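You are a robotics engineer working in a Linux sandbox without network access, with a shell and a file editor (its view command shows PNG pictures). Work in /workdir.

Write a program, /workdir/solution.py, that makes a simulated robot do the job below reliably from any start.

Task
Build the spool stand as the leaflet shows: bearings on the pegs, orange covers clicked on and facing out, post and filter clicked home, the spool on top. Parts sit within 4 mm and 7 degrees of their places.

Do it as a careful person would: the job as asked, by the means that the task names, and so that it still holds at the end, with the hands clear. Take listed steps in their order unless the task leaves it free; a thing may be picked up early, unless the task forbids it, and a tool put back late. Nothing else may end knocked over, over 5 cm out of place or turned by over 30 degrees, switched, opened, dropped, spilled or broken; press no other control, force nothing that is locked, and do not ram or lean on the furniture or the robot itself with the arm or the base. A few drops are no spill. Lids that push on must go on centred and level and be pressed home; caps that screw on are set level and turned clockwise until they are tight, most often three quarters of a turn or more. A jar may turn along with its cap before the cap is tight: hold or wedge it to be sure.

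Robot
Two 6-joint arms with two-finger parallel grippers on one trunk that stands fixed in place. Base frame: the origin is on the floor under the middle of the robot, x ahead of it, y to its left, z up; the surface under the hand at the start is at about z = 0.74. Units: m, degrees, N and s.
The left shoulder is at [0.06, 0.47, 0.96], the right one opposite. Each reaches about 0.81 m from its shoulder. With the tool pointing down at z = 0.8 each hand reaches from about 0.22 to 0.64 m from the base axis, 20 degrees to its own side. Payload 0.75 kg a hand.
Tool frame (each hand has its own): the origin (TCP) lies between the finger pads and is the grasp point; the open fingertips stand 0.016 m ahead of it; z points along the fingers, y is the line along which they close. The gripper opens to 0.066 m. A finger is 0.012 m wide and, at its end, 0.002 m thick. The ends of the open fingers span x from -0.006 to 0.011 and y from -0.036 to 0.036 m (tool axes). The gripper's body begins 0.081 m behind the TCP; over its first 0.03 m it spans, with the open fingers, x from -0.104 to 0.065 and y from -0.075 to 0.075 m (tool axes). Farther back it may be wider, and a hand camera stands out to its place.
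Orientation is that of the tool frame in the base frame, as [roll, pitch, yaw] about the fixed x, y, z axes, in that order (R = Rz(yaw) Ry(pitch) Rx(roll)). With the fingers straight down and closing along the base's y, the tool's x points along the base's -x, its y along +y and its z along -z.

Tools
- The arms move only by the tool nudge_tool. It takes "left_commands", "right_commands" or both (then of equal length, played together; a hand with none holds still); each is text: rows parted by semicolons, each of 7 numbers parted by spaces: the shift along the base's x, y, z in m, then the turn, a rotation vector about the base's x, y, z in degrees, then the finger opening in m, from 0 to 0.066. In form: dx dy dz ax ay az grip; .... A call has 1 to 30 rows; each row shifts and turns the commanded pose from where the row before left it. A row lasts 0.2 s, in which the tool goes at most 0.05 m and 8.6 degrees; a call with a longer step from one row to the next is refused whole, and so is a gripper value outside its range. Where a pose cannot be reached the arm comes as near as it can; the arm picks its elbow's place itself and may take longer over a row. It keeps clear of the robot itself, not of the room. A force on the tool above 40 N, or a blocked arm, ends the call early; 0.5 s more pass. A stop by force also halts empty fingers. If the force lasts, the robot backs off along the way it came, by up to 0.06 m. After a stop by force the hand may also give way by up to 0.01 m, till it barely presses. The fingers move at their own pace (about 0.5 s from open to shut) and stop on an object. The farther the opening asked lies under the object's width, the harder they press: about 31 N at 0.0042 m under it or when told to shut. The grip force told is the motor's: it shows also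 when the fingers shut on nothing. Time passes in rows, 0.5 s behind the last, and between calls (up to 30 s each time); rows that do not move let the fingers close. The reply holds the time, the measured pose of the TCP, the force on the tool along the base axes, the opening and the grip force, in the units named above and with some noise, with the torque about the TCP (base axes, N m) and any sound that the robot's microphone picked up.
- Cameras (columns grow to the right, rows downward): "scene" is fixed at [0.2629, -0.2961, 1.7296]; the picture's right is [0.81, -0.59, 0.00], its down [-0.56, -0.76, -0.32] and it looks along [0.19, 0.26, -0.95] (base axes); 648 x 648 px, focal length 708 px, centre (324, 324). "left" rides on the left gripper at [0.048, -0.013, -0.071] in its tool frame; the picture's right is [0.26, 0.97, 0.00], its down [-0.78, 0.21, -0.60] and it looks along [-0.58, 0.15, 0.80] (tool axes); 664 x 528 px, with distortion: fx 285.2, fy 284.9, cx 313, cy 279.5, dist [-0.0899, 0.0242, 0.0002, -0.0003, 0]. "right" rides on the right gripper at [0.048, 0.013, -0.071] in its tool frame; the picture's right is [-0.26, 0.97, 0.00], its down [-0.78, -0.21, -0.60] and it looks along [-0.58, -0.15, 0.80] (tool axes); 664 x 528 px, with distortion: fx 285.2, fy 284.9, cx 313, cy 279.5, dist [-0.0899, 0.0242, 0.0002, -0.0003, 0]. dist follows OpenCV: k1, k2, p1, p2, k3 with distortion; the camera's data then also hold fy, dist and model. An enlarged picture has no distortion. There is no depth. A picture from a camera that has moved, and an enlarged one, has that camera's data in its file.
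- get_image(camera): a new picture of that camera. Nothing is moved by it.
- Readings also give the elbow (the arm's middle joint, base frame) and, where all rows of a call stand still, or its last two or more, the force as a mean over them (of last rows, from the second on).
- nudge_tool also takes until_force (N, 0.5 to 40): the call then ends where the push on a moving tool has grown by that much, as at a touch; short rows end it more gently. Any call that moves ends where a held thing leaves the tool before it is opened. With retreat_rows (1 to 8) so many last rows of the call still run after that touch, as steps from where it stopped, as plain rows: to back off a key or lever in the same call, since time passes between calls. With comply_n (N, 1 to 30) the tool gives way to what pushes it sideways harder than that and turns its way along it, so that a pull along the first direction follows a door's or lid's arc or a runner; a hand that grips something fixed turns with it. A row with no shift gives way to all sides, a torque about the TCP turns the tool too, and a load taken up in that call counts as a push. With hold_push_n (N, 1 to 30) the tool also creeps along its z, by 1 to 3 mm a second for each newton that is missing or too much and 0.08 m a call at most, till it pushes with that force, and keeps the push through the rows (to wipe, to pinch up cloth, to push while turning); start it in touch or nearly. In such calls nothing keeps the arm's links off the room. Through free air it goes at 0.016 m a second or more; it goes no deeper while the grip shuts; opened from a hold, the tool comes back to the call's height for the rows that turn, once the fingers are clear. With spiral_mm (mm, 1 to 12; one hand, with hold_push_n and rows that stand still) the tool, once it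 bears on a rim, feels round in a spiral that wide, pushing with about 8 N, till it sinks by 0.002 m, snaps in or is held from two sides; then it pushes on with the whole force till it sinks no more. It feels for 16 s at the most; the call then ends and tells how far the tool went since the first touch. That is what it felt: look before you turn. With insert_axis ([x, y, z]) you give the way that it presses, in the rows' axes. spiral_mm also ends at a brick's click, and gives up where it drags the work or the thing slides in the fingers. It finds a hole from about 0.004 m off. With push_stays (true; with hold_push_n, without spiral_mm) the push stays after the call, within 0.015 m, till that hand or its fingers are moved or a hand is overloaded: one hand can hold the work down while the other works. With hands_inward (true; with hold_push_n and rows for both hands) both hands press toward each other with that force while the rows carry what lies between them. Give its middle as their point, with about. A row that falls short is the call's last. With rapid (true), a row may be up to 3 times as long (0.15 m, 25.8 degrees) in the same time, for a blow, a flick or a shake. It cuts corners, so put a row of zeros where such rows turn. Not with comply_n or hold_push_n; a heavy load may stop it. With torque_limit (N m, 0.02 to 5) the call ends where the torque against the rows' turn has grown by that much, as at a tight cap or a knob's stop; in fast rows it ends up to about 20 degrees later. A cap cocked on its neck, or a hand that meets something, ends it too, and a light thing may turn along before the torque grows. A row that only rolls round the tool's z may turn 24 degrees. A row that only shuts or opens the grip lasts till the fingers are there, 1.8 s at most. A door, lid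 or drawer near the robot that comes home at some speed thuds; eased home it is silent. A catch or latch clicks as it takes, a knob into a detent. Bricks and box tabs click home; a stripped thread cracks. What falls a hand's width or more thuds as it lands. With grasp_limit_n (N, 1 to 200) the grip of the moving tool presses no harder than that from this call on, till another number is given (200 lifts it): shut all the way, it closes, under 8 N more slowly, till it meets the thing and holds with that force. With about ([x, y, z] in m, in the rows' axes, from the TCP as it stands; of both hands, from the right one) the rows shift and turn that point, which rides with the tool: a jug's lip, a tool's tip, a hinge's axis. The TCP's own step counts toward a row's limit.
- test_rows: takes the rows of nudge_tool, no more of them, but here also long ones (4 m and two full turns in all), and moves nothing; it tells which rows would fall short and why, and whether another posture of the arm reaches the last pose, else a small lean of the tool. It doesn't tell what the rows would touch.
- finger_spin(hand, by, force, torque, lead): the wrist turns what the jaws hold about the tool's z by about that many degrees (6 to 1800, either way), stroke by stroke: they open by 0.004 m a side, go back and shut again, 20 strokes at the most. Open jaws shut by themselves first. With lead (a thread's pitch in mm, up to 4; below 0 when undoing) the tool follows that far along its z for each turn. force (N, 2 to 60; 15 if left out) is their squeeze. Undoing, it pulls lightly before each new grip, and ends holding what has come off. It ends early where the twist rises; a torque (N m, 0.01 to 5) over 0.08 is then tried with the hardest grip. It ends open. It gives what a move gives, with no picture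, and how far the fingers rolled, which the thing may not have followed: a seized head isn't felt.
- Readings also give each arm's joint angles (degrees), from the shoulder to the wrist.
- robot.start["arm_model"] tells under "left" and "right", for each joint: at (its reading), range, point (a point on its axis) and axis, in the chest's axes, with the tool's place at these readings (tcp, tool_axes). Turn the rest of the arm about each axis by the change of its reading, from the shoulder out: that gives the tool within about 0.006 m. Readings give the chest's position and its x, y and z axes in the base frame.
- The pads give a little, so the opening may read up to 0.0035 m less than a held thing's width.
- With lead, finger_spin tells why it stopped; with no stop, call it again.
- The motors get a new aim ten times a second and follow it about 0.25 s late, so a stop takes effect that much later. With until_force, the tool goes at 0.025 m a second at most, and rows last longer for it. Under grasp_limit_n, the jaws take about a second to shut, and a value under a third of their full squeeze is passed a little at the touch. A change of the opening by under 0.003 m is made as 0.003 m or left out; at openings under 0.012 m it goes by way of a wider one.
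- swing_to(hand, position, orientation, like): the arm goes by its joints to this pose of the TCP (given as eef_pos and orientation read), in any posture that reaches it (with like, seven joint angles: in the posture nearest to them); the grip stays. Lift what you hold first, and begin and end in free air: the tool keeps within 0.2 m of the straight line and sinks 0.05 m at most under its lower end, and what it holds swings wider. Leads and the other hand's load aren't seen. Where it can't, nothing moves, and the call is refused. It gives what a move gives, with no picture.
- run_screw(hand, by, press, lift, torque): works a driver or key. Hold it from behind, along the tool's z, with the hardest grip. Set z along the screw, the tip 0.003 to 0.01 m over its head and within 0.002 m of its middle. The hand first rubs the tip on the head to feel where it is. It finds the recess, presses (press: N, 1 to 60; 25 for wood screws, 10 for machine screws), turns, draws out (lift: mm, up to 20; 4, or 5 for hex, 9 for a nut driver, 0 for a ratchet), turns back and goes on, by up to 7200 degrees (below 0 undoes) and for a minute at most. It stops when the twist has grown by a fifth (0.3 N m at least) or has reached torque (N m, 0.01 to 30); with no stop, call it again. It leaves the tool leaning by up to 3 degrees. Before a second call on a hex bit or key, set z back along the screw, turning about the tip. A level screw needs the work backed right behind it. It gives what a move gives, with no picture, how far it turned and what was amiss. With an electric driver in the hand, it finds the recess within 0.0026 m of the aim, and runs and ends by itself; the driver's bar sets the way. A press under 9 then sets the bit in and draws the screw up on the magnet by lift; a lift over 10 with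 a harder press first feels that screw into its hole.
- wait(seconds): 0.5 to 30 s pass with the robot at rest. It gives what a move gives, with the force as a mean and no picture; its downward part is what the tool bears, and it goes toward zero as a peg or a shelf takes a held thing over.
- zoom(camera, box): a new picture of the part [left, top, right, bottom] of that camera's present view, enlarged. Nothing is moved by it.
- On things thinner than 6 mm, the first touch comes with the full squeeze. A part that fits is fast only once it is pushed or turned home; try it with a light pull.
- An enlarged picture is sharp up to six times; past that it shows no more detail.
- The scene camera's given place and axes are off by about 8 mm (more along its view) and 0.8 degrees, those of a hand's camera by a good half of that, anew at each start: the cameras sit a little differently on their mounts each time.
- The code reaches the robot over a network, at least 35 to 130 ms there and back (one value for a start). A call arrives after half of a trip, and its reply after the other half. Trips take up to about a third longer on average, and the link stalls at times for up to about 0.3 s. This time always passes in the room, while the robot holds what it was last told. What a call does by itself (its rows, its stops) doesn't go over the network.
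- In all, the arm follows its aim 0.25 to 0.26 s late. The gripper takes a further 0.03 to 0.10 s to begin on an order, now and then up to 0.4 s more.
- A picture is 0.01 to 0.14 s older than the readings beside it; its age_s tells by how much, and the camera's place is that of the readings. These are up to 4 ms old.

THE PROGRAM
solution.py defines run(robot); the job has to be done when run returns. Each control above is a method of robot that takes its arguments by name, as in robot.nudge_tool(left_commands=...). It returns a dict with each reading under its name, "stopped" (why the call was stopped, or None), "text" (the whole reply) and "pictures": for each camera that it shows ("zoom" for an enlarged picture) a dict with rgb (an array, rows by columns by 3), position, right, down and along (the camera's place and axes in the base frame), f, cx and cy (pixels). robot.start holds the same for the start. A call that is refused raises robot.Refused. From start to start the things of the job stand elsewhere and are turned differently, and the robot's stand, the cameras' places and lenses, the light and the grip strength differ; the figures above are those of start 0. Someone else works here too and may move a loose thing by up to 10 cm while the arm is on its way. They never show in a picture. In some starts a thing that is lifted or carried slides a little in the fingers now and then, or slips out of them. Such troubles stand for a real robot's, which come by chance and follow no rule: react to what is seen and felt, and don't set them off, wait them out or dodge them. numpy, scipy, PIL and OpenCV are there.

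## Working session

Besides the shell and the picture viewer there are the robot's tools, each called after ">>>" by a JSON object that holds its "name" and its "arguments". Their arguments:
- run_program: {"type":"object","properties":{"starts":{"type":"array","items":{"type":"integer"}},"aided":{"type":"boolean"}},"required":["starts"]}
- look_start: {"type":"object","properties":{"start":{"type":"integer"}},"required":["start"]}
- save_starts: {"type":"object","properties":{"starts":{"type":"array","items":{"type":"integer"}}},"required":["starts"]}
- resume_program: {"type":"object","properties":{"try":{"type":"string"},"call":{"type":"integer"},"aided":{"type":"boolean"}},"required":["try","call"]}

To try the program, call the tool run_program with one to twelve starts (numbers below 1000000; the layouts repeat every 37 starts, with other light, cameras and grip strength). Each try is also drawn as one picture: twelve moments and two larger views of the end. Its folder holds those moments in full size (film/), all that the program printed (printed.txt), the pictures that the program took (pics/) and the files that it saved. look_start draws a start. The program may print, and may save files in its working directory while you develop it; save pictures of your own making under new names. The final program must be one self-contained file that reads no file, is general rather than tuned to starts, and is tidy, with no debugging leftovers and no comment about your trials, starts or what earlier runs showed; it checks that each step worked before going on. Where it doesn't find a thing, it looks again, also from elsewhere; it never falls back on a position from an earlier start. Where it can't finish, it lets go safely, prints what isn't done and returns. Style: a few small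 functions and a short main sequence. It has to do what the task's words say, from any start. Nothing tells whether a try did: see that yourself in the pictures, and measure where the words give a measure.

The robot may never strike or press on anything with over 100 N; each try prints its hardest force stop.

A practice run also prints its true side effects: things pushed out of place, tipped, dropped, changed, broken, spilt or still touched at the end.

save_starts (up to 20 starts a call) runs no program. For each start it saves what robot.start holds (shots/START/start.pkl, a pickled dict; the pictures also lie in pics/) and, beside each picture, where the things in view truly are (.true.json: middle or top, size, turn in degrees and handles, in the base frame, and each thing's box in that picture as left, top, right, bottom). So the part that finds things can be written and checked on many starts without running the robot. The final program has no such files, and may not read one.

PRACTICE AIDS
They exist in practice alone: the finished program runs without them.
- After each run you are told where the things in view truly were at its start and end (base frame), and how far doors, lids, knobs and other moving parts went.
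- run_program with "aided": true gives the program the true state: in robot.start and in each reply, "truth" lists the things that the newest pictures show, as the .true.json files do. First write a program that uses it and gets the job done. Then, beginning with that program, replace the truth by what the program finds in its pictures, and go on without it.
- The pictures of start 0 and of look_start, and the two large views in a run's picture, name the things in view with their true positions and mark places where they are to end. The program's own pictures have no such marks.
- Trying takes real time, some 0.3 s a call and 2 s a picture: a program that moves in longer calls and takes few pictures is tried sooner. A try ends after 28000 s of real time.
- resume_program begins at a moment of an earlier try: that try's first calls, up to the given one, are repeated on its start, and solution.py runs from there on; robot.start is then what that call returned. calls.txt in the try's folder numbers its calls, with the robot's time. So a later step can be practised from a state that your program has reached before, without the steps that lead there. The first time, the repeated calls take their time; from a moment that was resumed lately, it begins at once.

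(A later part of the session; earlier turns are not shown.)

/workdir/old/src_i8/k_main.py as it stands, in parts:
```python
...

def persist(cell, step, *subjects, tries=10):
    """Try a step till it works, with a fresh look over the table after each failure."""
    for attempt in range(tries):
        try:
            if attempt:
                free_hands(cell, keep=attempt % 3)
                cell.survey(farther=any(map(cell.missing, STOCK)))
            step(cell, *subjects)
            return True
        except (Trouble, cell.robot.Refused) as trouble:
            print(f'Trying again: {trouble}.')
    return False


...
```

```bash
cd /workdir && grep -n "tries=1[04]" src/k_main.py; sed -i 's/def persist(cell, step, \*subjects, tries=10)/def persist(cell, step, *subjects, tries=14)/' src/k_main.py && diff -ru old/src_i8 src | grep -v "^diff\|^---\|^+++"; cat src/*.py > solution.py && python3 -c "import solution" && grep -n "open(\|imwrite\|pickle\|truth\|print(" solution.py; rm -rf old/src_i9; cp -r src old/src_i9; md5sum solution.py
```

```text
37:def persist(cell, step, *subjects, tries=10):
@@ -59,7 +59,7 @@
              *(((s * x, 0, 5.5), turn(s * slant * Z)[:3, 1], 28) for s in (-1, 1) for x, slant in ((39, 0), (40, 25)))])
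 COVER = Kind(
     'cover', [('orange', np.r_[drum(14, (0, 9), -40), drum(14, (0, 9), 40)])],
-    [('any', ring(radius, 9, x), Z) for x in (-40, 40) for radius in (7.7, 8.7)],
+    [('any', ring(radius, z, x), normal) for x in (-40, 40) for radius, z, normal in ((7.7, 9, Z), (8.7, 9, Z), (5, 0, -Z))],
     clue=('orange', (0, 0, 6), 56), rests=[lying(a * X) for a in (0, 180, 90, -90)], twins=HALF_TURNS, yaws=HALF_ROUND,
     pinches=[((x, 0, 6), Y, 28) for x in (-35, 0, 35)] + [((0, y, 4.5), Z, 9) for y in (-9, 9)])
 BEARING = Kind(
@@ -99,7 +99,7 @@
      ('dark', on_sheet(ring(23, 0) + [-19, 66, 0]), SHEET), ('dark', on_sheet(ring(16, 0) + [-147, 59, 0]), SHEET)],
     clue=('purple', on_sheet([-24, 68, 0]), 18), yaws=range(-130, -46, 4), spacing=8)
 
-SHELVES = {BASE: 15, RACK: 12}
+PRESSED, SHELVES = (POST, FILTER), {BASE: 15, RACK: 12}
 # The arms keep out of their own pedestal, and of the next workplace, which begins a little beyond the leftmost part.
 PEDESTAL = Body(Shape([('', box((-100, 172), 500, (700, 834)))], spacing=10), SAME)
 NEIGHBOUR = Shape([('', box((200, 900), (110, 510), (700, 805)))], spacing=10)
@@ -2,7 +2,7 @@
 
 # ------------------------------------------------------------------ survey
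 
-ON_TABLE, LEANING = [10, 10, 0, 0, 0, 8], [10, 10, 10, 15, 15, 15]
+ON_TABLE, LEANING, HANGING = [10, 10, 0, 0, 0, 8], [10, 10, 10, 15, 15, 15], [2] * 6
 COUNTS = {BASE: 1, SPOOL: 1, RACK: 1, FRAME: 2, COVER: 2}
 
 
@@ -65,6 +65,11 @@
     return support(edges, body, doubt=doubt * max([e.whole for e in edges], default=1), strict=body.shape is COVER)
 
 
+def close_evidence(edges):
+    """The same where the first edges are from an enlarged view, which counts as much as all the others."""
+    return (evidence(edges[:1], edges[0].body, 0.02) + evidence(edges[1:], edges[0].body)) / 2
+
+
 def confirm(views, body, others):
     return evidence(fit_all(views, body, others), body)
 
@@ -100,7 +105,7 @@
     def best(guesses, *freedom):
         fits = [fit_all([close, *views], guess, known, *freedom) for guess in guesses]
         if edges := max((edges for edges in fits if edges and plausible(edges[0], known)), key=merit, default=None):
-            return (evidence(edges[:1], edges[0].body, 0.02) + evidence(edges[1:], edges[0].body)) / 2, edges[0].body
+            return close_evidence(edges), edges[0].body
         return 0.0, body
     places = resting(close, kind, kind.rests, close.project(body.middle)[0], kind.middle, known)
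     seen = sorted(sightings(close, kind, places, ON_TABLE, known, 3), key=lambda e: -merit([e]))
@@ -260,6 +260,10 @@
         matters = (0.75, 0.3, 0.75) if self.kind is SPOOL else 1  # The spool rolls into place by itself.
         return off[2], norm(np.r_[off[:2], reach * np.radians(off[5])] * matters)
 
+    def holds(self, part):
+        out, aside = self.miss(part)
+        return out < self.stop + 3 and aside < 3
+
 
 def leaflet_steps(base):
     frames = [Seat(FRAME, base, facing(s * X, Z, (9.75 * s, 0, 49.5)), 18, 3, 0, (0.7, 0.7, 1, 2.5, 0.7, 1)) for s in (1, -1)]
@@ -84,6 +84,9 @@
         for body in self.loose(*STOCK):
             if body.shape is not LEAFLET and confirm(views, body, self.things) < body.shape.sure:
                 self.things.remove(body)
+        for seat in self.seats:
+            if seat.tried and not seat.part and self.missing(seat.kind):
+                self.search_seat(views, seat)
         for kind in filter(self.missing, STOCK):
             self.search(views, kind)
         for kind in filter(self.missing, (kind for kind in STOCK if len(kind.rests) > 1)):
@@ -132,6 +135,17 @@
         if carrier is not HOLDER or confirm(views, copy.copy(body), self.things) > POST.sure:
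             self.things.append(body)
 
+    def search_seat(self, views, seat):
+        """Note a missing part that has stayed in its seat; it counts as loose unless it is home or can be pinched home."""
+        guesses = [Body(seat.kind, seat.goal(out)) for out in np.linspace(seat.stop - 1, seat.depth + 2, 7)]
+        views = [self.look_closer(views, guesses[-1]), *views]
+        shift_all(views[:1], pose(-align(views[0], self.stand(), 12)[1]))
+        edges = max((fit_all(views, guess, self.things, HANGING) for guess in guesses), key=merit)
+        if edges and close_evidence(edges) > 0.47 and seat.miss(part := edges[0].body)[1] < 5:
+            self.things.append(part)
+            if seat.on.kind is FRAME or seat.holds(part) and (self.snaps or seat.kind not in PRESSED):
+                seat.part = part
+
     def search_fallen(self, views, kind):
         """Note the likeliest sighting of a missing part, however it lies."""
         known = self.known(CHOCK)
@@ -133,7 +133,7 @@
     if not holds:
         raise Trouble(f'a {seat.kind.name} is not in sight')
     ease = {part: min(own[0][0] if own else 99 for own in holds[part].values()) for part in holds}
-    part = min(holds, key=lambda part: ease[part] + 2 * clearance([part], [cell.base.part], 9))
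+    part = min(holds, key=lambda part: ease[part] + 12 * clearance([part], [cell.base.part], 9))
     if ease[part] > (9 + 10 * seat.drags if bottom([part]) < TABLE + 3 else 50):
         seat.drags += 1
         drag(cell, part)
@@ -173,7 +173,8 @@
     for heading, slope, distance in itertools.product(range(0, 360, 15), (15, 27, 40), (210, 280, 360, 450)):
         ray = (turn(heading * Z) @ turn(slope * Y))[:3, 0]
         T = facing(ray, -Z, middle - distance * ray) @ turn(15 * arm.side * Z) @ inv(arm.mount)
-        options.append((strain(arm.side, T) + 3 * (ray @ own_ray) ** 2 + distance / 200, T))
+        edge_on = seat.kind is COVER and abs(ray @ ready.pose[:3, 2]) < 0.3
+        options.append((strain(arm.side, T) + 3 * (ray @ own_ray) ** 2 + distance / 200 + 2 * edge_on, T))
 
     def extra_cost(T):
         return 8 * hidden(ready, (T @ arm.mount)[:3, 3], others + working[:2]) + crowding(room(hand(T, 66), others + working, 50) - 35)
@@ -216,6 +217,16 @@
     sight_stand(arm.other, 0.5, around(cell.base.part, 30), 36)
 
 
+def check_face(arm):
+    """A cover has the same outline from both sides, so the watching hand has to tell its rings from its holes."""
+    view, over = arm.other.look(around(arm.held, 8)), turn(180 * X, COVER.middle)
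+    others = arm.cell.obstacles(arm.held) + hand(arm.pose, arm.width)
+    right, wrong = (merit(fit_all([view], Body(COVER, arm.held.pose @ T), others, HANGING)) for T in (SAME, over))
+    if wrong > right + 8:
+        arm.grasp = arm.grasp.twin(over)
+        raise Trouble('the cover faces the wrong way')
+
+
 def gauge(arm, seat, part, reach):
     """Look with both hands at how a part stands to its seat; gives how far it is out and aside."""
     points = np.r_[around(part, reach + 4), around(Body(seat.kind, seat.goal()), reach + 12)]
@@ -237,12 +248,15 @@
 
 def start_in(arm, seat):
     """Line the held part up with its seat and feed it in by small steps, till the cameras show that it stays in."""
-    inside, depths = 0, []
+    inside, depths, base = 0, [], arm.cell.base.part
+    origin = base.middle
     for step in range(30):
         out, aside = gauge(arm, seat, arm.held, 3 if step else 4)
         inside, depths = inside + 1 if out < seat.bite and aside < 1.6 else 0, [*depths, out]
         if inside > 1 and out < depths[-2] + 0.15 and (aside < 0.65 + seat.play[0] or inside > 5):
             return
+        if norm(base.middle - origin) > 12:
+            raise Trouble(f'the {seat.kind.name} pushes the stand away')
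         if out > seat.depth + 4.5 or aside > 3:
             arm.slide(seat.goal(seat.depth + 3) @ arm.grasp.tool)
             aim_at(arm, seat, seat.depth + 3, 1, 4)
@@ -273,10 +287,12 @@
     """Put the held part into its seat and let go of it, still pushing lightly so that it doesn't come loose."""
     part = arm.held
     offer(arm, seat)
+    if seat.kind is COVER:
+        check_face(arm)
     arm.cell.snaps = 0
     try:
         start_in(arm, seat)
-        if seat.kind in (POST, FILTER):
+        if seat.kind in PRESSED:
             press(arm, seat)
     except Trouble:
         arm.slide(seat.goal(seat.depth + 8) @ arm.grasp.tool)
@@ -287,13 +303,17 @@
 
 def check_seated(arm, seat):
     """Make sure that a part that was let go is in its seat; if not, it counts as loose again."""
-    try:
-        out, aside = gauge(arm, seat, seat.part, 4)
-        if out > seat.stop + 3 or aside > 3:
-            raise Trouble(f'the {seat.kind.name} has not stayed in its seat')
-    except Trouble:
-        seat.part = None
-        raise
+    part, own = seat.part, inv(seat.on.part.pose) @ seat.part.pose
+    if seat.on.kind is FRAME:  # A frame springs back when the push ends and takes the part along, so it is found first.
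+        with contextlib.suppress(Trouble):
+            gauge(arm, seat, part, 4)
+        part.pose = seat.on.part.pose @ own
+    with contextlib.suppress(Trouble):
+        gauge(arm, seat, part, 4)
+        if seat.holds(part):
+            return
+    seat.part = None
+    raise Trouble(f'the {seat.kind.name} has not stayed in its seat')
 
 
 def pinches(cell, seat, x, places):
@@ -34,7 +34,7 @@
         set_down(arm)
 
 
-def persist(cell, step, *subjects, tries=10):
+def persist(cell, step, *subjects, tries=14):
     """Try a step till it works, with a fresh look over the table after each failure."""
     for attempt in range(tries):
         try:
1819:            print(f'Trying again: {trouble}.')
1843:    print(f'Not done: {", ".join(left)}.' if left else 'The spool stand is built.')
21b59689f2201bf0bdc4a2779ec099eb  solution.py
```

```bash
cd /workdir && sed -i 's/"""The same where the first edges are from an enlarged view/"""The evidence where the first edges are from an enlarged view/' src/f_survey.py && cat src/*.py > solution.py && python3 -c "import solution" && rm -rf old/src_i9 && cp -r src old/src_i9 && md5sum solution.py
```

```text
e0910e5ab6cb3ff20f84392447989f40  solution.py
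```

>>> {"name": "run_program", "arguments": {"starts": [32,33,34,35,36]}}

```text
start 32: the program ran to its end; ended at 1463 s after 1012 calls; force stops 0; side effects: none; picture: runs/063_start32/film.png
truly, at the start (base frame, m): stand base middle [0.485, -0.155, 0.756], turned 83.0 degrees; roller frame middle [0.595, 0.078, 0.75], turned 102.0 degrees; ball bearing middle [0.484, 0.152, 0.755], turned -111.0 degrees; ball bearing middle [0.465, 0.103, 0.755], turned -111.0 degrees; roller frame middle [0.422, 0.253, 0.75], turned 89.0 degrees; ball bearing middle [0.446, 0.055, 0.755], turned -111.0 degrees; ball bearing middle [0.428, 0.006, 0.755], turned -111.0 degrees; small spool middle [0.485, -0.326, 0.817], turned 6.0 degrees; frame cover middle [0.295, 0.095, 0.744], turned 58.0 degrees; frame cover middle [0.322, -0.048, 0.744], turned 115.0 degrees; guide post middle [0.31, -0.224, 0.78], turned -109.0 degrees; dust filter middle [0.382, -0.47, 0.751], turned 139.0 degrees; bearing rack middle [0.456, 0.079, 0.748], turned -111.0 degrees; post holder middle [0.31, -0.224, 0.749], turned -109.0 degrees; spool chock middle [0.485, -0.326, 0.75], turned -84.0 degrees
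truly, at the end (base frame, m): stand base middle [0.488, -0.15, 0.756], turned 83.0 degrees; roller frame middle [0.464, -0.167, 0.779], turned -7.0 degrees; ball bearing middle [0.508, -0.13, 0.788], turned 169.0 degrees; ball bearing middle [0.429, -0.12, 0.789], turned -5.0 degrees; roller frame middle [0.469, -0.126, 0.779], turned 173.0 degrees; ball bearing middle [0.424, -0.164, 0.789], turned -9.0 degrees; ball bearing middle [0.503, -0.174, 0.789], turned -5.0 degrees; small spool middle [0.466, -0.146, 0.859], turned -6.0 degrees; frame cover middle [0.47, -0.116, 0.788], turned 173.0 degrees; frame cover middle [0.462, -0.178, 0.788], turned 173.0 degrees; guide post middle [0.561, -0.159, 0.79], turned -97.0 degrees; dust filter middle [0.561, -0.159, 0.831], turned 82.0 degrees; post holder middle [0.31, -0.224, 0.749], turned -109.0 degrees; red tape gun middle [0.414, 0.549, 0.769], turned 10.0 degrees; spool chock middle [0.484, -0.326, 0.75], turned -84.0 degrees
The spool stand is built.

start 33: the program ran to its end; ended at 1589 s after 979 calls; force stops 0; side effects: none; picture: runs/063_start33/film.png
truly, at the start (base frame, m): stand base middle [0.472, -0.193, 0.756], turned 167.0 degrees; roller frame middle [0.404, 0.057, 0.75], turned -116.0 degrees; ball bearing middle [0.528, 0.137, 0.755], turned -79.0 degrees; ball bearing middle [0.538, 0.086, 0.755], turned -79.0 degrees; roller frame middle [0.382, 0.188, 0.75], turned 135.0 degrees; ball bearing middle [0.548, 0.035, 0.755], turned -79.0 degrees; ball bearing middle [0.558, -0.016, 0.755], turned -79.0 degrees; small spool middle [0.366, -0.433, 0.817], turned 11.0 degrees; frame cover middle [0.326, 0.057, 0.744], turned 93.0 degrees; frame cover middle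 [0.255, 0.191, 0.744], turned -102.0 degrees; guide post middle [0.281, -0.285, 0.78], turned -96.0 degrees; dust filter middle [0.519, -0.389, 0.751], turned -128.0 degrees; post holder middle [0.281, -0.285, 0.749], turned -96.0 degrees; bearing rack middle [0.543, 0.061, 0.748], turned -79.0 degrees
truly, at the end (base frame, m): stand base middle [0.472, -0.193, 0.756], turned 166.0 degrees; roller frame middle [0.487, -0.22, 0.779], turned 76.0 degrees; ball bearing middle [0.455, -0.171, 0.789], turned -103.0 degrees; ball bearing middle [0.436, -0.249, 0.789], turned -107.0 degrees; roller frame middle [0.447, -0.21, 0.779], turned -104.0 degrees; ball bearing middle [0.479, -0.259, 0.789], turned -101.0 degrees; ball bearing middle [0.498, -0.181, 0.789], turned 78.0 degrees; small spool middle [0.467, -0.215, 0.859], turned 95.0 degrees; frame cover middle [0.437, -0.208, 0.788], turned -104.0 degrees; frame cover middle [0.497, -0.222, 0.788], turned 76.0 degrees; guide post middle [0.49, -0.122, 0.79], turned 166.0 degrees; dust filter middle [0.49, -0.122, 0.831], turned -14.0 degrees; spool chock middle [0.366, -0.433, 0.75], turned -79.0 degrees; post holder middle [0.281, -0.285, 0.749], turned -96.0 degrees; red tape gun middle [0.414, 0.499, 0.769], turned 10.0 degrees; brown carton right bottom flap middle [0.288, 0.705, 0.744], turned to -0.0 degrees (shut 90.0, open 0.0)
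truly, parts that move: brown carton right bottom flap turns from 90 (shut) to 0 (open) degrees: -0 at the start, -0 to -0 on the way, -0 at the end; brown carton right wall turns from 90 (shut) to 0 (open) degrees: 2 at the start, 2 to 2 on the way, 2 at the end; brown carton right top flap turns from 90 (shut) to 0 (open) degrees: -0 at the start, -0 to -0 on the way, -0 at the end
Trying again: the cover is not where it was.
The spool stand is built.

start 34: the program ran to its end; ended at 1496 s after 1042 calls; force stops 0; side effects: none; picture: runs/063_start34/film.png
truly, at the start (base frame, m): stand base middle [0.551, -0.129, 0.756], turned -155.0 degrees; roller frame middle [0.342, -0.049, 0.75], turned -81.0 degrees; ball bearing middle [0.503, 0.181, 0.755], turned -85.0 degrees; ball bearing middle [0.507, 0.129, 0.755], turned -85.0 degrees; roller frame middle [0.661, 0.203, 0.75], turned -161.0 degrees; ball bearing middle [0.511, 0.077, 0.755], turned -85.0 degrees; ball bearing middle [0.516, 0.025, 0.755], turned -85.0 degrees; small spool middle [0.547, -0.335, 0.817], turned -23.0 degrees; frame cover middle [0.57, 0.35, 0.744], turned -7.0 degrees; frame cover middle [0.377, 0.234, 0.744], turned 45.0 degrees; guide post middle [0.395, -0.192, 0.78], turned -98.0 degrees; dust filter middle [0.315, -0.169, 0.751], turned -65.0 degrees; post holder middle [0.395, -0.192, 0.749], turned -98.0 degrees; bearing rack middle [0.509, 0.103, 0.748], turned -85.0 degrees
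truly, at the end (base frame, m): stand base middle [0.526, -0.149, 0.756], turned -169.0 degrees; roller frame middle [0.51, -0.175, 0.779], turned -79.0 degrees; ball bearing middle [0.501, -0.136, 0.789], turned 108.0 degrees; ball bearing middle [0.517, -0.215, 0.789], turned -78.0 degrees; roller frame middle [0.551, -0.167, 0.779], turned 101.0 degrees; ball bearing middle [0.561, -0.206, 0.789], turned -74.0 degrees; ball bearing middle [0.545, -0.128, 0.789], turned -79.0 degrees; small spool middle [0.53, -0.171, 0.859], turned -77.0 degrees; frame cover middle [0.5, -0.177, 0.788], turned 101.0 degrees; frame cover middle [0.561, -0.165, 0.788], turned 101.0 degrees; guide post middle [0.512, -0.077, 0.79], turned -169.0 degrees; dust filter middle [0.512, -0.077, 0.831], turned -169.0 degrees; red tape gun middle [0.464, 0.549, 0.769], turned 10.0 degrees; post holder middle [0.395, -0.192, 0.749], turned -98.0 degrees; spool chock middle [0.547, -0.335, 0.75], turned -113.0 degrees
The spool stand is built.

start 35: the program ran to its end; ended at 1760 s after 1151 calls; force stops 0; side effects: none; picture: runs/063_start35/film.png
truly, at the start (base frame, m): stand base middle [0.452, -0.147, 0.756], turned -93.0 degrees; roller frame middle [0.628, -0.197, 0.75], turned 99.0 degrees; ball bearing middle [0.511, 0.158, 0.755], turned -104.0 degrees; ball bearing middle [0.499, 0.108, 0.755], turned -104.0 degrees; roller frame middle [0.599, 0.011, 0.75], turned 74.0 degrees; ball bearing middle [0.486, 0.057, 0.755], turned -104.0 degrees; ball bearing middle [0.474, 0.007, 0.755], turned -104.0 degrees; small spool middle [0.586, -0.326, 0.817], turned -13.0 degrees; frame cover middle [0.415, 0.034, 0.744], turned 97.0 degrees; frame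 cover middle [0.655, 0.22, 0.744], turned -178.0 degrees; guide post middle [0.453, -0.394, 0.78], turned -109.0 degrees; dust filter middle [0.293, -0.075, 0.751], turned 6.0 degrees; bearing rack middle [0.492, 0.083, 0.748], turned -104.0 degrees; post holder middle [0.453, -0.394, 0.749], turned -109.0 degrees; spool chock middle [0.586, -0.326, 0.75], turned -103.0 degrees
truly, at the end (base frame, m): stand base middle [0.453, -0.149, 0.756], turned -93.0 degrees; roller frame middle [0.476, -0.129, 0.779], turned 177.0 degrees; ball bearing middle [0.434, -0.17, 0.789], turned -180.0 degrees; ball bearing middle [0.514, -0.174, 0.789], turned -1.0 degrees; roller frame middle [0.474, -0.171, 0.779], turned -3.0 degrees; ball bearing middle [0.516, -0.13, 0.789], turned 5.0 degrees; ball bearing middle [0.436, -0.126, 0.789], turned 1.0 degrees; small spool middle [0.475, -0.151, 0.859], turned 125.0 degrees; frame cover middle [0.474, -0.181, 0.788], turned -3.0 degrees; frame cover middle [0.477, -0.119, 0.788], turned 177.0 degrees; guide post middle [0.38, -0.145, 0.79], turned -93.0 degrees; dust filter middle [0.38, -0.145, 0.831], turned 86.0 degrees; post holder middle [0.453, -0.394, 0.749], turned -109.0 degrees; red tape gun middle [0.464, 0.499, 0.769], turned 10.0 degrees; spool chock middle [0.586, -0.326, 0.75], turned -103.0 degrees; brown carton right bottom flap middle [0.338, 0.705, 0.744], turned to -0.0 degrees (shut 90.0, open 0.0)
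truly, parts that move: brown carton right bottom flap turns from 90 (shut) to 0 (open) degrees: -0 at the start, -0 to -0 on the way, -0 at the end
Trying again: the frame had to be dragged within reach first.
Trying again: the frame had to be dragged within reach first.
Trying again: the right hand is held up on its way to the filter.
The spool stand is built.

start 36: the program ran to its end; ended at 1758 s after 1110 calls; force stops 0; side effects: none; picture: runs/063_start36/film.png
truly, at the start (base frame, m): stand base middle [0.445, -0.238, 0.756], turned -75.0 degrees; roller frame middle [0.612, -0.103, 0.75], turned -108.0 degrees; ball bearing middle [0.522, 0.082, 0.755], turned -88.0 degrees; ball bearing middle [0.524, 0.03, 0.755], turned -88.0 degrees; roller frame middle [0.434, -0.016, 0.75], turned 101.0 degrees; ball bearing middle [0.526, -0.022, 0.755], turned -88.0 degrees; ball bearing middle [0.528, -0.074, 0.755], turned -88.0 degrees; small spool middle [0.489, -0.454, 0.817], turned 18.0 degrees; frame cover middle [0.347, -0.041, 0.744], turned 70.0 degrees; frame cover middle [0.367, 0.15, 0.744], turned -76.0 degrees; guide post middle [0.353, -0.399, 0.78], turned -130.0 degrees; dust filter middle [0.289, -0.195, 0.751], turned 1.0 degrees; post holder middle [0.353, -0.399, 0.749], turned -130.0 degrees; spool chock middle [0.489, -0.454, 0.75], turned -72.0 degrees; bearing rack middle [0.525, 0.004, 0.748], turned -88.0 degrees; leaflet middle [0.802, -0.192, 0.873], turned -86.0 degrees
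truly, at the end (base frame, m): stand base middle [0.445, -0.239, 0.756], turned -75.0 degrees; roller frame middle [0.462, -0.214, 0.779], turned -166.0 degrees; ball bearing middle [0.433, -0.265, 0.789], turned 4.0 degrees; ball bearing middle [0.5, -0.202, 0.789], turned 11.0 degrees; roller frame middle [0.472, -0.254, 0.779], turned 15.0 degrees; ball bearing middle [0.423, -0.222, 0.789], turned 11.0 degrees; small spool middle [0.467, -0.235, 0.859], turned -169.0 degrees; frame cover middle [0.459, -0.204, 0.788], turned -166.0 degrees; frame cover middle [0.474, -0.264, 0.788], turned 15.0 degrees; guide post middle [0.374, -0.258, 0.79], turned -75.0 degrees; dust filter middle [0.374, -0.258, 0.831], turned 105.0 degrees; post holder middle [0.353, -0.399, 0.749], turned -130.0 degrees; red tape gun middle [0.464, 0.399, 0.769], turned 10.0 degrees; brown carton right bottom flap middle [0.338, 0.605, 0.744], turned to -0.0 degrees (shut 90.0, open 0.0); spool chock middle [0.489, -0.454, 0.75], turned -72.0 degrees; brown carton back bottom flap middle [0.334, 0.635, 0.751], turned to 0.0 degrees (shut 90.0, open 0.0)
truly, parts that move: brown carton right bottom flap turns from 90 (shut) to 0 (open) degrees: -0 at the start, -0 to -0 on the way, -0 at the end; brown carton right wall turns from 90 (shut) to 0 (open) degrees: 2 at the start, 2 to 2 on the way, 2 at the end; brown carton back bottom flap turns from 90 (shut) to 0 (open) degrees: 0 at the start, 0 to 0 on the way, 0 at the end; brown carton right top flap turns from 90 (shut) to 0 (open) degrees: -0 at the start, -0 to -0 on the way, -0 at the end; brown carton back wall turns from 90 (shut) to 0 (open) degrees: 178 at the start, 178 to 178 on the way, 178 at the end
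Trying again: the grip on the frame missed.
Trying again: the frame had to be dragged within reach first.
Trying again: the frame is not where it was.
The spool stand is built.
```

```bash
cd /workdir && md5sum solution.py && wc -l solution.py && ls runs | tail -8 && ls runs/063_start35
```

```text
e0910e5ab6cb3ff20f84392447989f40  solution.py
1843 solution.py
062_start102
062_start66
062_start68
063_start32
063_start33
063_start34
063_start35
063_start36
calls.txt
film
film.png
pics
printed.txt
solution.py
```

View /workdir/runs/063_start35/film.png

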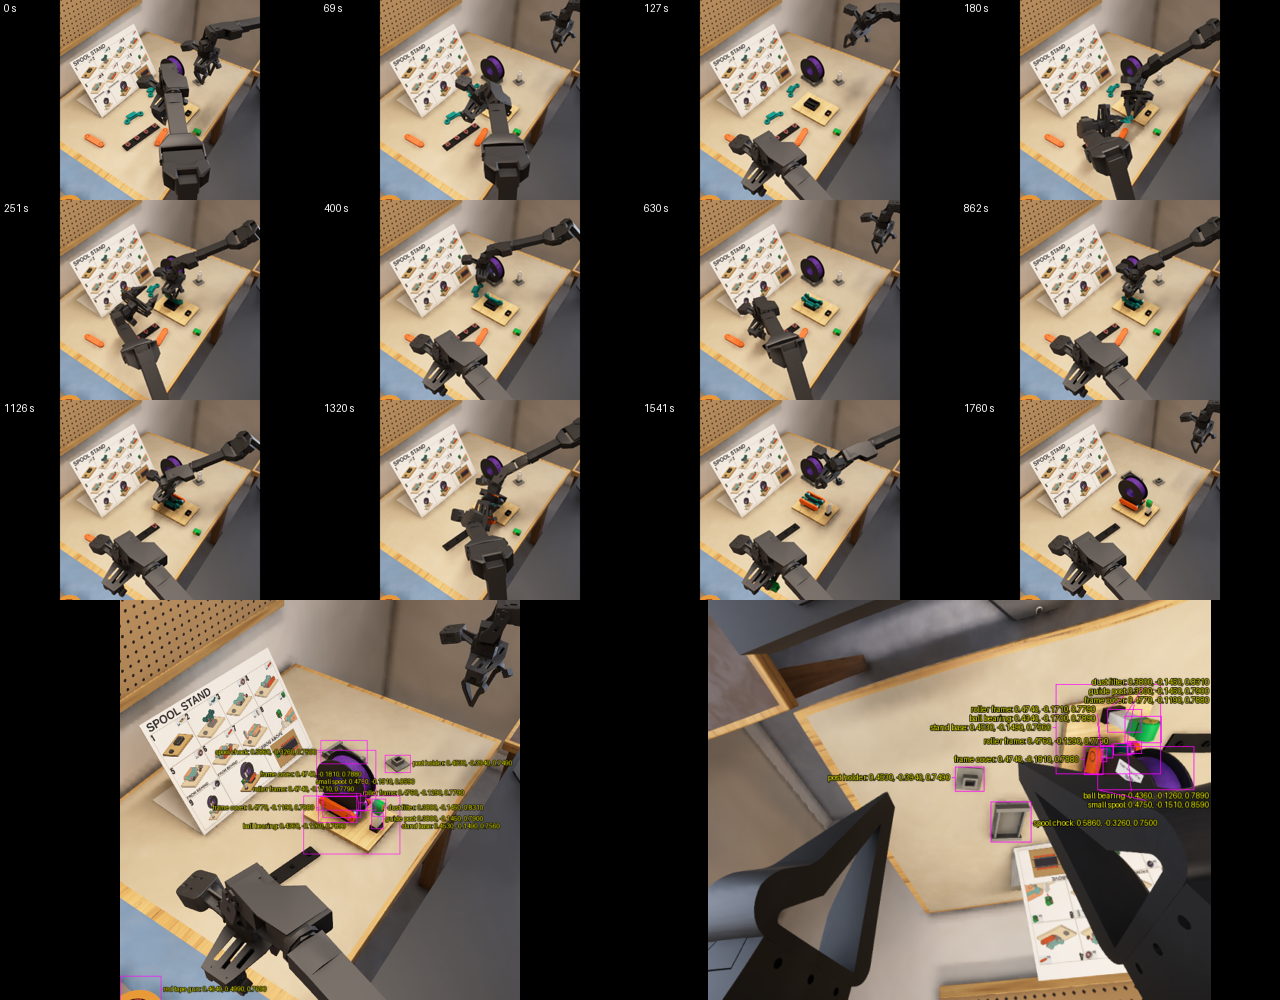

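>>> {"name": "run_program", "arguments": {"starts": [301,308,315,322,326]}}

```text
start 301: the program ran to its end; ended at 1607 s after 1011 calls; force stops 0; side effects: none; picture: runs/064_start301/film.png
truly, at the start (base frame, m): stand base middle [0.446, -0.138, 0.756], turned -82.0 degrees; roller frame middle [0.379, 0.032, 0.75], turned 50.0 degrees; ball bearing middle [0.525, 0.211, 0.755], turned -87.0 degrees; ball bearing middle [0.527, 0.159, 0.755], turned -87.0 degrees; roller frame middle [0.505, 0.332, 0.75], turned -69.0 degrees; ball bearing middle [0.53, 0.107, 0.755], turned -87.0 degrees; ball bearing middle [0.533, 0.055, 0.755], turned -87.0 degrees; small spool middle [0.46, -0.284, 0.817], turned -10.0 degrees; frame cover middle [0.285, -0.007, 0.744], turned 86.0 degrees; frame cover middle [0.304, 0.187, 0.744], turned -23.0 degrees; guide post middle [0.313, -0.287, 0.78], turned -87.0 degrees; dust filter middle [0.373, -0.431, 0.751], turned 101.0 degrees; bearing rack middle [0.529, 0.133, 0.748], turned -87.0 degrees; post holder middle [0.313, -0.287, 0.749], turned -87.0 degrees; spool chock middle [0.46, -0.284, 0.75], turned -100.0 degrees
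truly, at the end (base frame, m): stand base middle [0.446, -0.144, 0.756], turned -85.0 degrees; roller frame middle [0.467, -0.121, 0.779], turned -175.0 degrees; ball bearing middle [0.431, -0.168, 0.789], turned -165.0 degrees; ball bearing middle [0.511, -0.16, 0.788], turned 8.0 degrees; roller frame middle [0.471, -0.163, 0.779], turned 5.0 degrees; ball bearing middle [0.507, -0.116, 0.789], turned 3.0 degrees; ball bearing middle [0.427, -0.124, 0.789], turned -179.0 degrees; small spool middle [0.469, -0.142, 0.859], turned 8.0 degrees; frame cover middle [0.466, -0.111, 0.788], turned 5.0 degrees; frame cover middle [0.472, -0.173, 0.788], turned 5.0 degrees; guide post middle [0.373, -0.151, 0.79], turned -84.0 degrees; dust filter middle [0.373, -0.151, 0.831], turned -85.0 degrees; post holder middle [0.314, -0.287, 0.749], turned -87.0 degrees; red tape gun middle [0.414, 0.549, 0.769], turned 10.0 degrees; spool chock middle [0.46, -0.284, 0.75], turned -100.0 degrees
The spool stand is built.

start 308: the program ran to its end; ended at 1435 s after 924 calls; force stops 0; side effects: none; picture: runs/064_start308/film.png
truly, at the start (base frame, m): stand base middle [0.485, -0.214, 0.756], turned 138.0 degrees; roller frame middle [0.422, 0.167, 0.75], turned 136.0 degrees; ball bearing middle [0.555, 0.155, 0.755], turned -99.0 degrees; ball bearing middle [0.547, 0.104, 0.755], turned -99.0 degrees; roller frame middle [0.379, -0.021, 0.75], turned 99.0 degrees; ball bearing middle [0.538, 0.052, 0.755], turned -99.0 degrees; ball bearing middle [0.53, 0.001, 0.755], turned -99.0 degrees; small spool middle [0.439, -0.404, 0.817], turned 10.0 degrees; frame cover middle [0.278, -0.161, 0.744], turned -63.0 degrees; frame cover middle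 [0.243, 0.088, 0.744], turned 96.0 degrees; guide post middle [0.273, -0.368, 0.78], turned -95.0 degrees; dust filter middle [0.306, -0.508, 0.751], turned 134.0 degrees; spool chock middle [0.439, -0.404, 0.75], turned -80.0 degrees; bearing rack middle [0.543, 0.078, 0.748], turned -99.0 degrees; post holder middle [0.273, -0.368, 0.749], turned -95.0 degrees; leaflet middle [0.778, -0.21, 0.873], turned -102.0 degrees
truly, at the end (base frame, m): stand base middle [0.487, -0.215, 0.756], turned 138.0 degrees; roller frame middle [0.457, -0.218, 0.779], turned -132.0 degrees; ball bearing middle [0.483, -0.187, 0.789], turned -149.0 degrees; ball bearing middle [0.429, -0.247, 0.789], turned 55.0 degrees; roller frame middle [0.487, -0.246, 0.779], turned 48.0 degrees; ball bearing middle [0.515, -0.217, 0.789], turned -130.0 degrees; small spool middle [0.473, -0.233, 0.859], turned -144.0 degrees; frame cover middle [0.449, -0.211, 0.788], turned 48.0 degrees; frame cover middle [0.495, -0.253, 0.788], turned -132.0 degrees; guide post middle [0.537, -0.161, 0.79], turned -43.0 degrees; dust filter middle [0.537, -0.161, 0.831], turned 138.0 degrees; post holder middle [0.273, -0.368, 0.749], turned -95.0 degrees; red tape gun middle [0.414, 0.449, 0.769], turned 10.0 degrees; spool chock middle [0.439, -0.405, 0.75], turned -80.0 degrees; brown carton right wall middle [0.37, 0.655, 0.744], turned to 2.0 degrees (shut 90.0, open 0.0); brown carton back wall middle [0.37, 0.685, 0.751], turned to 178.0 degrees (shut 90.0, open 0.0)
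truly, parts that move: brown carton right wall turns from 90 (shut) to 0 (open) degrees: 2 at the start, 2 to 2 on the way, 2 at the end; brown carton right bottom flap turns from 90 (shut) to 0 (open) degrees: -0 at the start, -0 to -0 on the way, -0 at the end; brown carton back wall turns from 90 (shut) to 0 (open) degrees: 178 at the start, 178 to 178 on the way, 178 at the end
The spool stand is built.

start 315: the program ran to its end; ended at 1568 s after 1063 calls; force stops 0; side effects: none; picture: runs/064_start315/film.png
truly, at the start (base frame, m): stand base middle [0.495, -0.168, 0.756], turned 179.0 degrees; roller frame middle [0.403, 0.136, 0.75], turned -80.0 degrees; ball bearing middle [0.526, 0.184, 0.755], turned -96.0 degrees; ball bearing middle [0.52, 0.132, 0.755], turned -96.0 degrees; roller frame middle [0.255, 0.28, 0.75], turned -85.0 degrees; ball bearing middle [0.515, 0.08, 0.755], turned -96.0 degrees; ball bearing middle [0.509, 0.029, 0.755], turned -96.0 degrees; small spool middle [0.436, -0.328, 0.817], turned -4.0 degrees; frame cover middle [0.278, 0.112, 0.744], turned -106.0 degrees; frame cover middle [0.3, -0.098, 0.744], turned -173.0 degrees; guide post middle [0.305, -0.195, 0.78], turned -95.0 degrees; dust filter middle [0.384, -0.46, 0.751], turned 125.0 degrees; post holder middle [0.305, -0.195, 0.749], turned -95.0 degrees; spool chock middle [0.436, -0.328, 0.75], turned -94.0 degrees; bearing rack middle [0.517, 0.106, 0.748], turned -96.0 degrees; leaflet middle [0.698, -0.12, 0.873], turned -91.0 degrees
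truly, at the end (base frame, m): stand base middle [0.5, -0.167, 0.756], turned 178.0 degrees; roller frame middle [0.478, -0.189, 0.779], turned -92.0 degrees; ball bearing middle [0.478, -0.149, 0.789], turned -98.0 degrees; ball bearing middle [0.475, -0.229, 0.789], turned -122.0 degrees; roller frame middle [0.52, -0.19, 0.779], turned 88.0 degrees; ball bearing middle [0.52, -0.23, 0.789], turned -88.0 degrees; ball bearing middle [0.523, -0.15, 0.789], turned -93.0 degrees; small spool middle [0.5, -0.189, 0.859], turned -101.0 degrees; frame cover middle [0.468, -0.188, 0.788], turned 88.0 degrees; frame cover middle [0.53, -0.19, 0.788], turned 88.0 degrees; guide post middle [0.502, -0.093, 0.79], turned 179.0 degrees; dust filter middle [0.502, -0.093, 0.831], turned 179.0 degrees; spool chock middle [0.436, -0.328, 0.75], turned -94.0 degrees; red tape gun middle [0.414, 0.549, 0.769], turned 10.0 degrees; post holder middle [0.305, -0.195, 0.749], turned -95.0 degrees
The spool stand is built.

start 322: the program ran to its end; ended at 1406 s after 915 calls; force stops 0; side effects: none; picture: runs/064_start322/film.png
truly, at the start (base frame, m): stand base middle [0.403, -0.223, 0.756], turned -86.0 degrees; roller frame middle [0.573, -0.064, 0.75], turned 67.0 degrees; ball bearing middle [0.493, 0.128, 0.755], turned -95.0 degrees; ball bearing middle [0.489, 0.076, 0.755], turned -95.0 degrees; roller frame middle [0.298, 0.045, 0.75], turned 22.0 degrees; ball bearing middle [0.485, 0.024, 0.755], turned -95.0 degrees; ball bearing middle [0.481, -0.028, 0.755], turned -95.0 degrees; small spool middle [0.491, -0.43, 0.817], turned -33.0 degrees; frame cover middle [0.369, -0.076, 0.744], turned -43.0 degrees; frame cover middle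 [0.301, 0.158, 0.744], turned -131.0 degrees; guide post middle [0.33, -0.373, 0.78], turned -93.0 degrees; dust filter middle [0.363, -0.468, 0.751], turned -48.0 degrees; bearing rack middle [0.487, 0.05, 0.748], turned -95.0 degrees; post holder middle [0.33, -0.373, 0.749], turned -93.0 degrees
truly, at the end (base frame, m): stand base middle [0.403, -0.227, 0.756], turned -87.0 degrees; roller frame middle [0.424, -0.205, 0.779], turned -177.0 degrees; ball bearing middle [0.387, -0.249, 0.789], turned -1.0 degrees; ball bearing middle [0.466, -0.245, 0.789], turned 0.0 degrees; roller frame middle [0.426, -0.246, 0.779], turned 3.0 degrees; ball bearing middle [0.384, -0.205, 0.789], turned 1.0 degrees; ball bearing middle [0.464, -0.202, 0.789], turned 5.0 degrees; small spool middle [0.425, -0.226, 0.859], turned -177.0 degrees; frame cover middle [0.423, -0.194, 0.788], turned 3.0 degrees; frame cover middle [0.427, -0.256, 0.788], turned 3.0 degrees; guide post middle [0.329, -0.231, 0.79], turned -87.0 degrees; dust filter middle [0.329, -0.231, 0.831], turned -87.0 degrees; post holder middle [0.331, -0.373, 0.749], turned -93.0 degrees; red tape gun middle [0.414, 0.449, 0.769], turned 10.0 degrees; spool chock middle [0.491, -0.43, 0.75], turned -123.0 degrees; brown carton right bottom flap middle [0.287, 0.655, 0.744], turned to -0.0 degrees (shut 90.0, open 0.0)
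truly, parts that move: brown carton right bottom flap turns from 90 (shut) to 0 (open) degrees: -0 at the start, -0 to -0 on the way, -0 at the end; brown carton right wall turns from 90 (shut) to 0 (open) degrees: 2 at the start, 2 to 2 on the way, 2 at the end
The spool stand is built.

start 326: the program ran to its end; ended at 1541 s after 1048 calls; force stops 0; side effects: none; picture: runs/064_start326/film.png
truly, at the start (base frame, m): stand base middle [0.402, -0.228, 0.756], turned -85.0 degrees; roller frame middle [0.592, -0.097, 0.75], turned 101.0 degrees; ball bearing middle [0.499, 0.02, 0.755], turned -128.0 degrees; ball bearing middle [0.467, -0.021, 0.755], turned -128.0 degrees; roller frame middle [0.486, 0.106, 0.75], turned 164.0 degrees; ball bearing middle [0.435, -0.062, 0.755], turned -128.0 degrees; ball bearing middle [0.404, -0.103, 0.755], turned -128.0 degrees; small spool middle [0.499, -0.38, 0.817], turned -9.0 degrees; frame cover middle [0.289, -0.057, 0.744], turned -152.0 degrees; frame cover middle [0.4, 0.257, 0.744], turned -103.0 degrees; guide post middle [0.312, -0.358, 0.78], turned -117.0 degrees; dust filter middle [0.362, -0.513, 0.751], turned -130.0 degrees; post holder middle [0.312, -0.358, 0.749], turned -117.0 degrees; bearing rack middle [0.451, -0.042, 0.748], turned -128.0 degrees; spool chock middle [0.499, -0.38, 0.75], turned -99.0 degrees
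truly, at the end (base frame, m): stand base middle [0.402, -0.23, 0.756], turned -86.0 degrees; roller frame middle [0.423, -0.208, 0.779], turned -176.0 degrees; ball bearing middle [0.383, -0.21, 0.789], turned 11.0 degrees; ball bearing middle [0.462, -0.203, 0.789], turned 164.0 degrees; roller frame middle [0.426, -0.249, 0.779], turned 4.0 degrees; ball bearing middle [0.386, -0.254, 0.789], turned -7.0 degrees; small spool middle [0.424, -0.23, 0.859], turned 173.0 degrees; frame cover middle [0.427, -0.259, 0.788], turned 4.0 degrees; frame cover middle [0.422, -0.198, 0.788], turned 4.0 degrees; guide post middle [0.328, -0.236, 0.79], turned -85.0 degrees; dust filter middle [0.328, -0.236, 0.831], turned -86.0 degrees; post holder middle [0.312, -0.359, 0.749], turned -116.0 degrees; red tape gun middle [0.414, 0.449, 0.769], turned 10.0 degrees; spool chock middle [0.499, -0.38, 0.75], turned -99.0 degrees; brown carton right bottom flap middle [0.287, 0.655, 0.744], turned to -0.0 degrees (shut 90.0, open 0.0); brown carton right wall middle [0.37, 0.655, 0.744], turned to 2.0 degrees (shut 90.0, open 0.0)
truly, parts that move: brown carton right bottom flap turns from 90 (shut) to 0 (open) degrees: -0 at the start, -0 to -0 on the way, -0 at the end; brown carton right wall turns from 90 (shut) to 0 (open) degrees: 2 at the start, 2 to 2 on the way, 2 at the end; brown carton right top flap turns from 90 (shut) to 0 (open) degrees: -0 at the start, -0 to -0 on the way, -0 at the end; brown carton back bottom flap turns from 90 (shut) to 0 (open) degrees: 0 at the start, 0 to 0 on the way, 0 at the end
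Trying again: the cover is not where it was.
The spool stand is built.
```

```bash
cd /workdir && cat > chk64.py <<'E'
import numpy as np
R={
301:dict(base=([.446,-.144],-85),frame=[([.467,-.121,.779],-175),([.471,-.163,.779],5)],bearing=[[.431,-.168,.789],[.511,-.16,.788],[.507,-.116,.789],[.427,-.124,.789]],spool=([.469,-.142,.859],8),cover=[([.466,-.111,.788],5),([.472,-.173,.788],5)],post=([.373,-.151,.79],-84),filt=([.373,-.151,.831],-85)),
308:dict(base=([.487,-.215],138),frame=[([.457,-.218,.779],-132),([.487,-.246,.779],48)],bearing=[[.483,-.187,.789],[.429,-.247,.789],[.515,-.217,.789]],spool=([.473,-.233,.859],-144),cover=[([.449,-.211,.788],48),([.495,-.253,.788],-132)],post=([.537,-.161,.79],-43),filt=([.537,-.161,.831],138)),
315:dict(base=([.5,-.167],178),frame=[([.478,-.189,.779],-92),([.52,-.19,.779],88)],bearing=[[.478,-.149,.789],[.475,-.229,.789],[.52,-.23,.789],[.523,-.15,.789]],spool=([.5,-.189,.859],-101),cover=[([.468,-.188,.788],88),([.53,-.19,.788],88)],post=([.502,-.093,.79],179),filt=([.502,-.093,.831],179)),
322:dict(base=([.403,-.227],-87),frame=[([.424,-.205,.779],-177),([.426,-.246,.779],3)],bearing=[[.387,-.249,.789],[.466,-.245,.789],[.384,-.205,.789],[.464,-.202,.789]],spool=([.425,-.226,.859],-177),cover=[([.423,-.194,.788],3),([.427,-.256,.788],3)],post=([.329,-.231,.79],-87),filt=([.329,-.231,.831],-87)),
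326:dict(base=([.402,-.23],-86),frame=[([.423,-.208,.779],-176),([.426,-.249,.779],4)],bearing=[[.383,-.21,.789],[.462,-.203,.789],[.386,-.254,.789]],spool=([.424,-.23,.859],173),cover=[([.427,-.259,.788],4),([.422,-.198,.788],4)],post=([.328,-.236,.79],-85),filt=([.328,-.236,.831],-86)),
}
for s,d in R.items():
    c,a=d['base'];t=np.radians(a);M=np.array([[np.cos(t),np.sin(t)],[-np.sin(t),np.cos(t)]])
    f=lambda p:(np.round(M@(np.array(p[:2])-c)*1000,1).tolist(),p[2])
    g=lambda y:(y-a+45)%90-45
    print(s)
    for k in('frame','cover'):
        print('  ',k,[(f(p),g(y)) for p,y in d[k]])
    print('   bearing',[f(p) for p in d['bearing']])
    for k in('post','filt','spool'):
        print('  ',k,f(d[k][0]),g(d[k][1]))
E
python3 chk64.py; for s in 301 308 315 322 326; do echo == $s; cat runs/064_start$s/printed.txt; done; ls runs/064_start308/film
```

```text
301
   frame [(([-21.1, 22.9], 0.779), 0), (([21.1, 23.2], 0.779), 0)]
   cover [(([-31.1, 22.8], 0.788), 0), (([31.2, 23.4], 0.788), 0)]
   bearing [([22.6, -17.0], 0.789), ([21.6, 63.4], 0.788), ([-22.6, 63.2], 0.789), ([-21.6, -17.2], 0.789)]
   post ([0.6, -73.3], 0.79) 1
   filt ([0.6, -73.3], 0.831) 0
   spool ([0.0, 23.1], 0.859) 3
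308
   frame [(([20.3, 22.3], 0.779), 0), (([-20.7, 23.0], 0.779), 0)]
   cover [(([30.9, 22.5], 0.788), 0), (([-31.4, 22.9], 0.788), 0)]
   bearing [([21.7, -18.1], 0.789), ([21.7, 62.6], 0.789), ([-22.1, -17.2], 0.789)]
   post ([-1.0, -73.6], 0.79) -1
   filt ([-1.0, -73.6], 0.831) 0
   spool ([-1.6, 22.7], 0.859) -12
315
   frame [(([21.2, 22.8], 0.779), 0), (([-20.8, 22.3], 0.779), 0)]
   cover [(([31.2, 22.1], 0.788), 0), (([-30.8, 21.9], 0.788), 0)]
   bearing [([22.6, -17.2], 0.789), ([22.8, 62.8], 0.789), ([-22.2, 62.3], 0.789), ([-22.4, -17.8], 0.789)]
   post ([0.6, -74.0], 0.79) 1
   filt ([0.6, -74.0], 0.831) 1
   spool ([-0.8, 22.0], 0.859) -9
322
   frame [(([-20.9, 22.1], 0.779), 0), (([20.2, 22.0], 0.779), 0)]
   cover [(([-31.9, 21.7], 0.788), 0), (([30.2, 22.4], 0.788), 0)]
   bearing [([21.1, -17.1], 0.789), ([21.3, 62.0], 0.789), ([-23.0, -17.8], 0.789), ([-21.8, 62.2], 0.789)]
   post ([0.1, -74.1], 0.79) 0
   filt ([0.1, -74.1], 0.831) 0
   spool ([0.2, 22.0], 0.859) 0
326
   frame [(([-20.5, 22.5], 0.779), 0), (([20.6, 22.6], 0.779), 0)]
   cover [(([30.7, 22.9], 0.788), 0), (([-30.5, 22.2], 0.788), 0)]
   bearing [([-21.3, -17.6], 0.789), ([-22.7, 61.7], 0.789), ([22.8, -17.6], 0.789)]
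   post ([0.8, -74.2], 0.79) 1
   filt ([0.8, -74.2], 0.831) 0
   spool ([1.5, 21.9], 0.859) -11
== 301
The spool stand is built.
== 308
The spool stand is built.
== 315
The spool stand is built.
== 322
The spool stand is built.
== 326
Trying again: the cover is not where it was.
The spool stand is built.
00_0s.png
01_35s.png
02_108s.png
03_161s.png
04_231s.png
05_333s.png
06_521s.png
07_716s.png
08_936s.png
09_1099s.png
10_1287s.png
11_1435s.png
```

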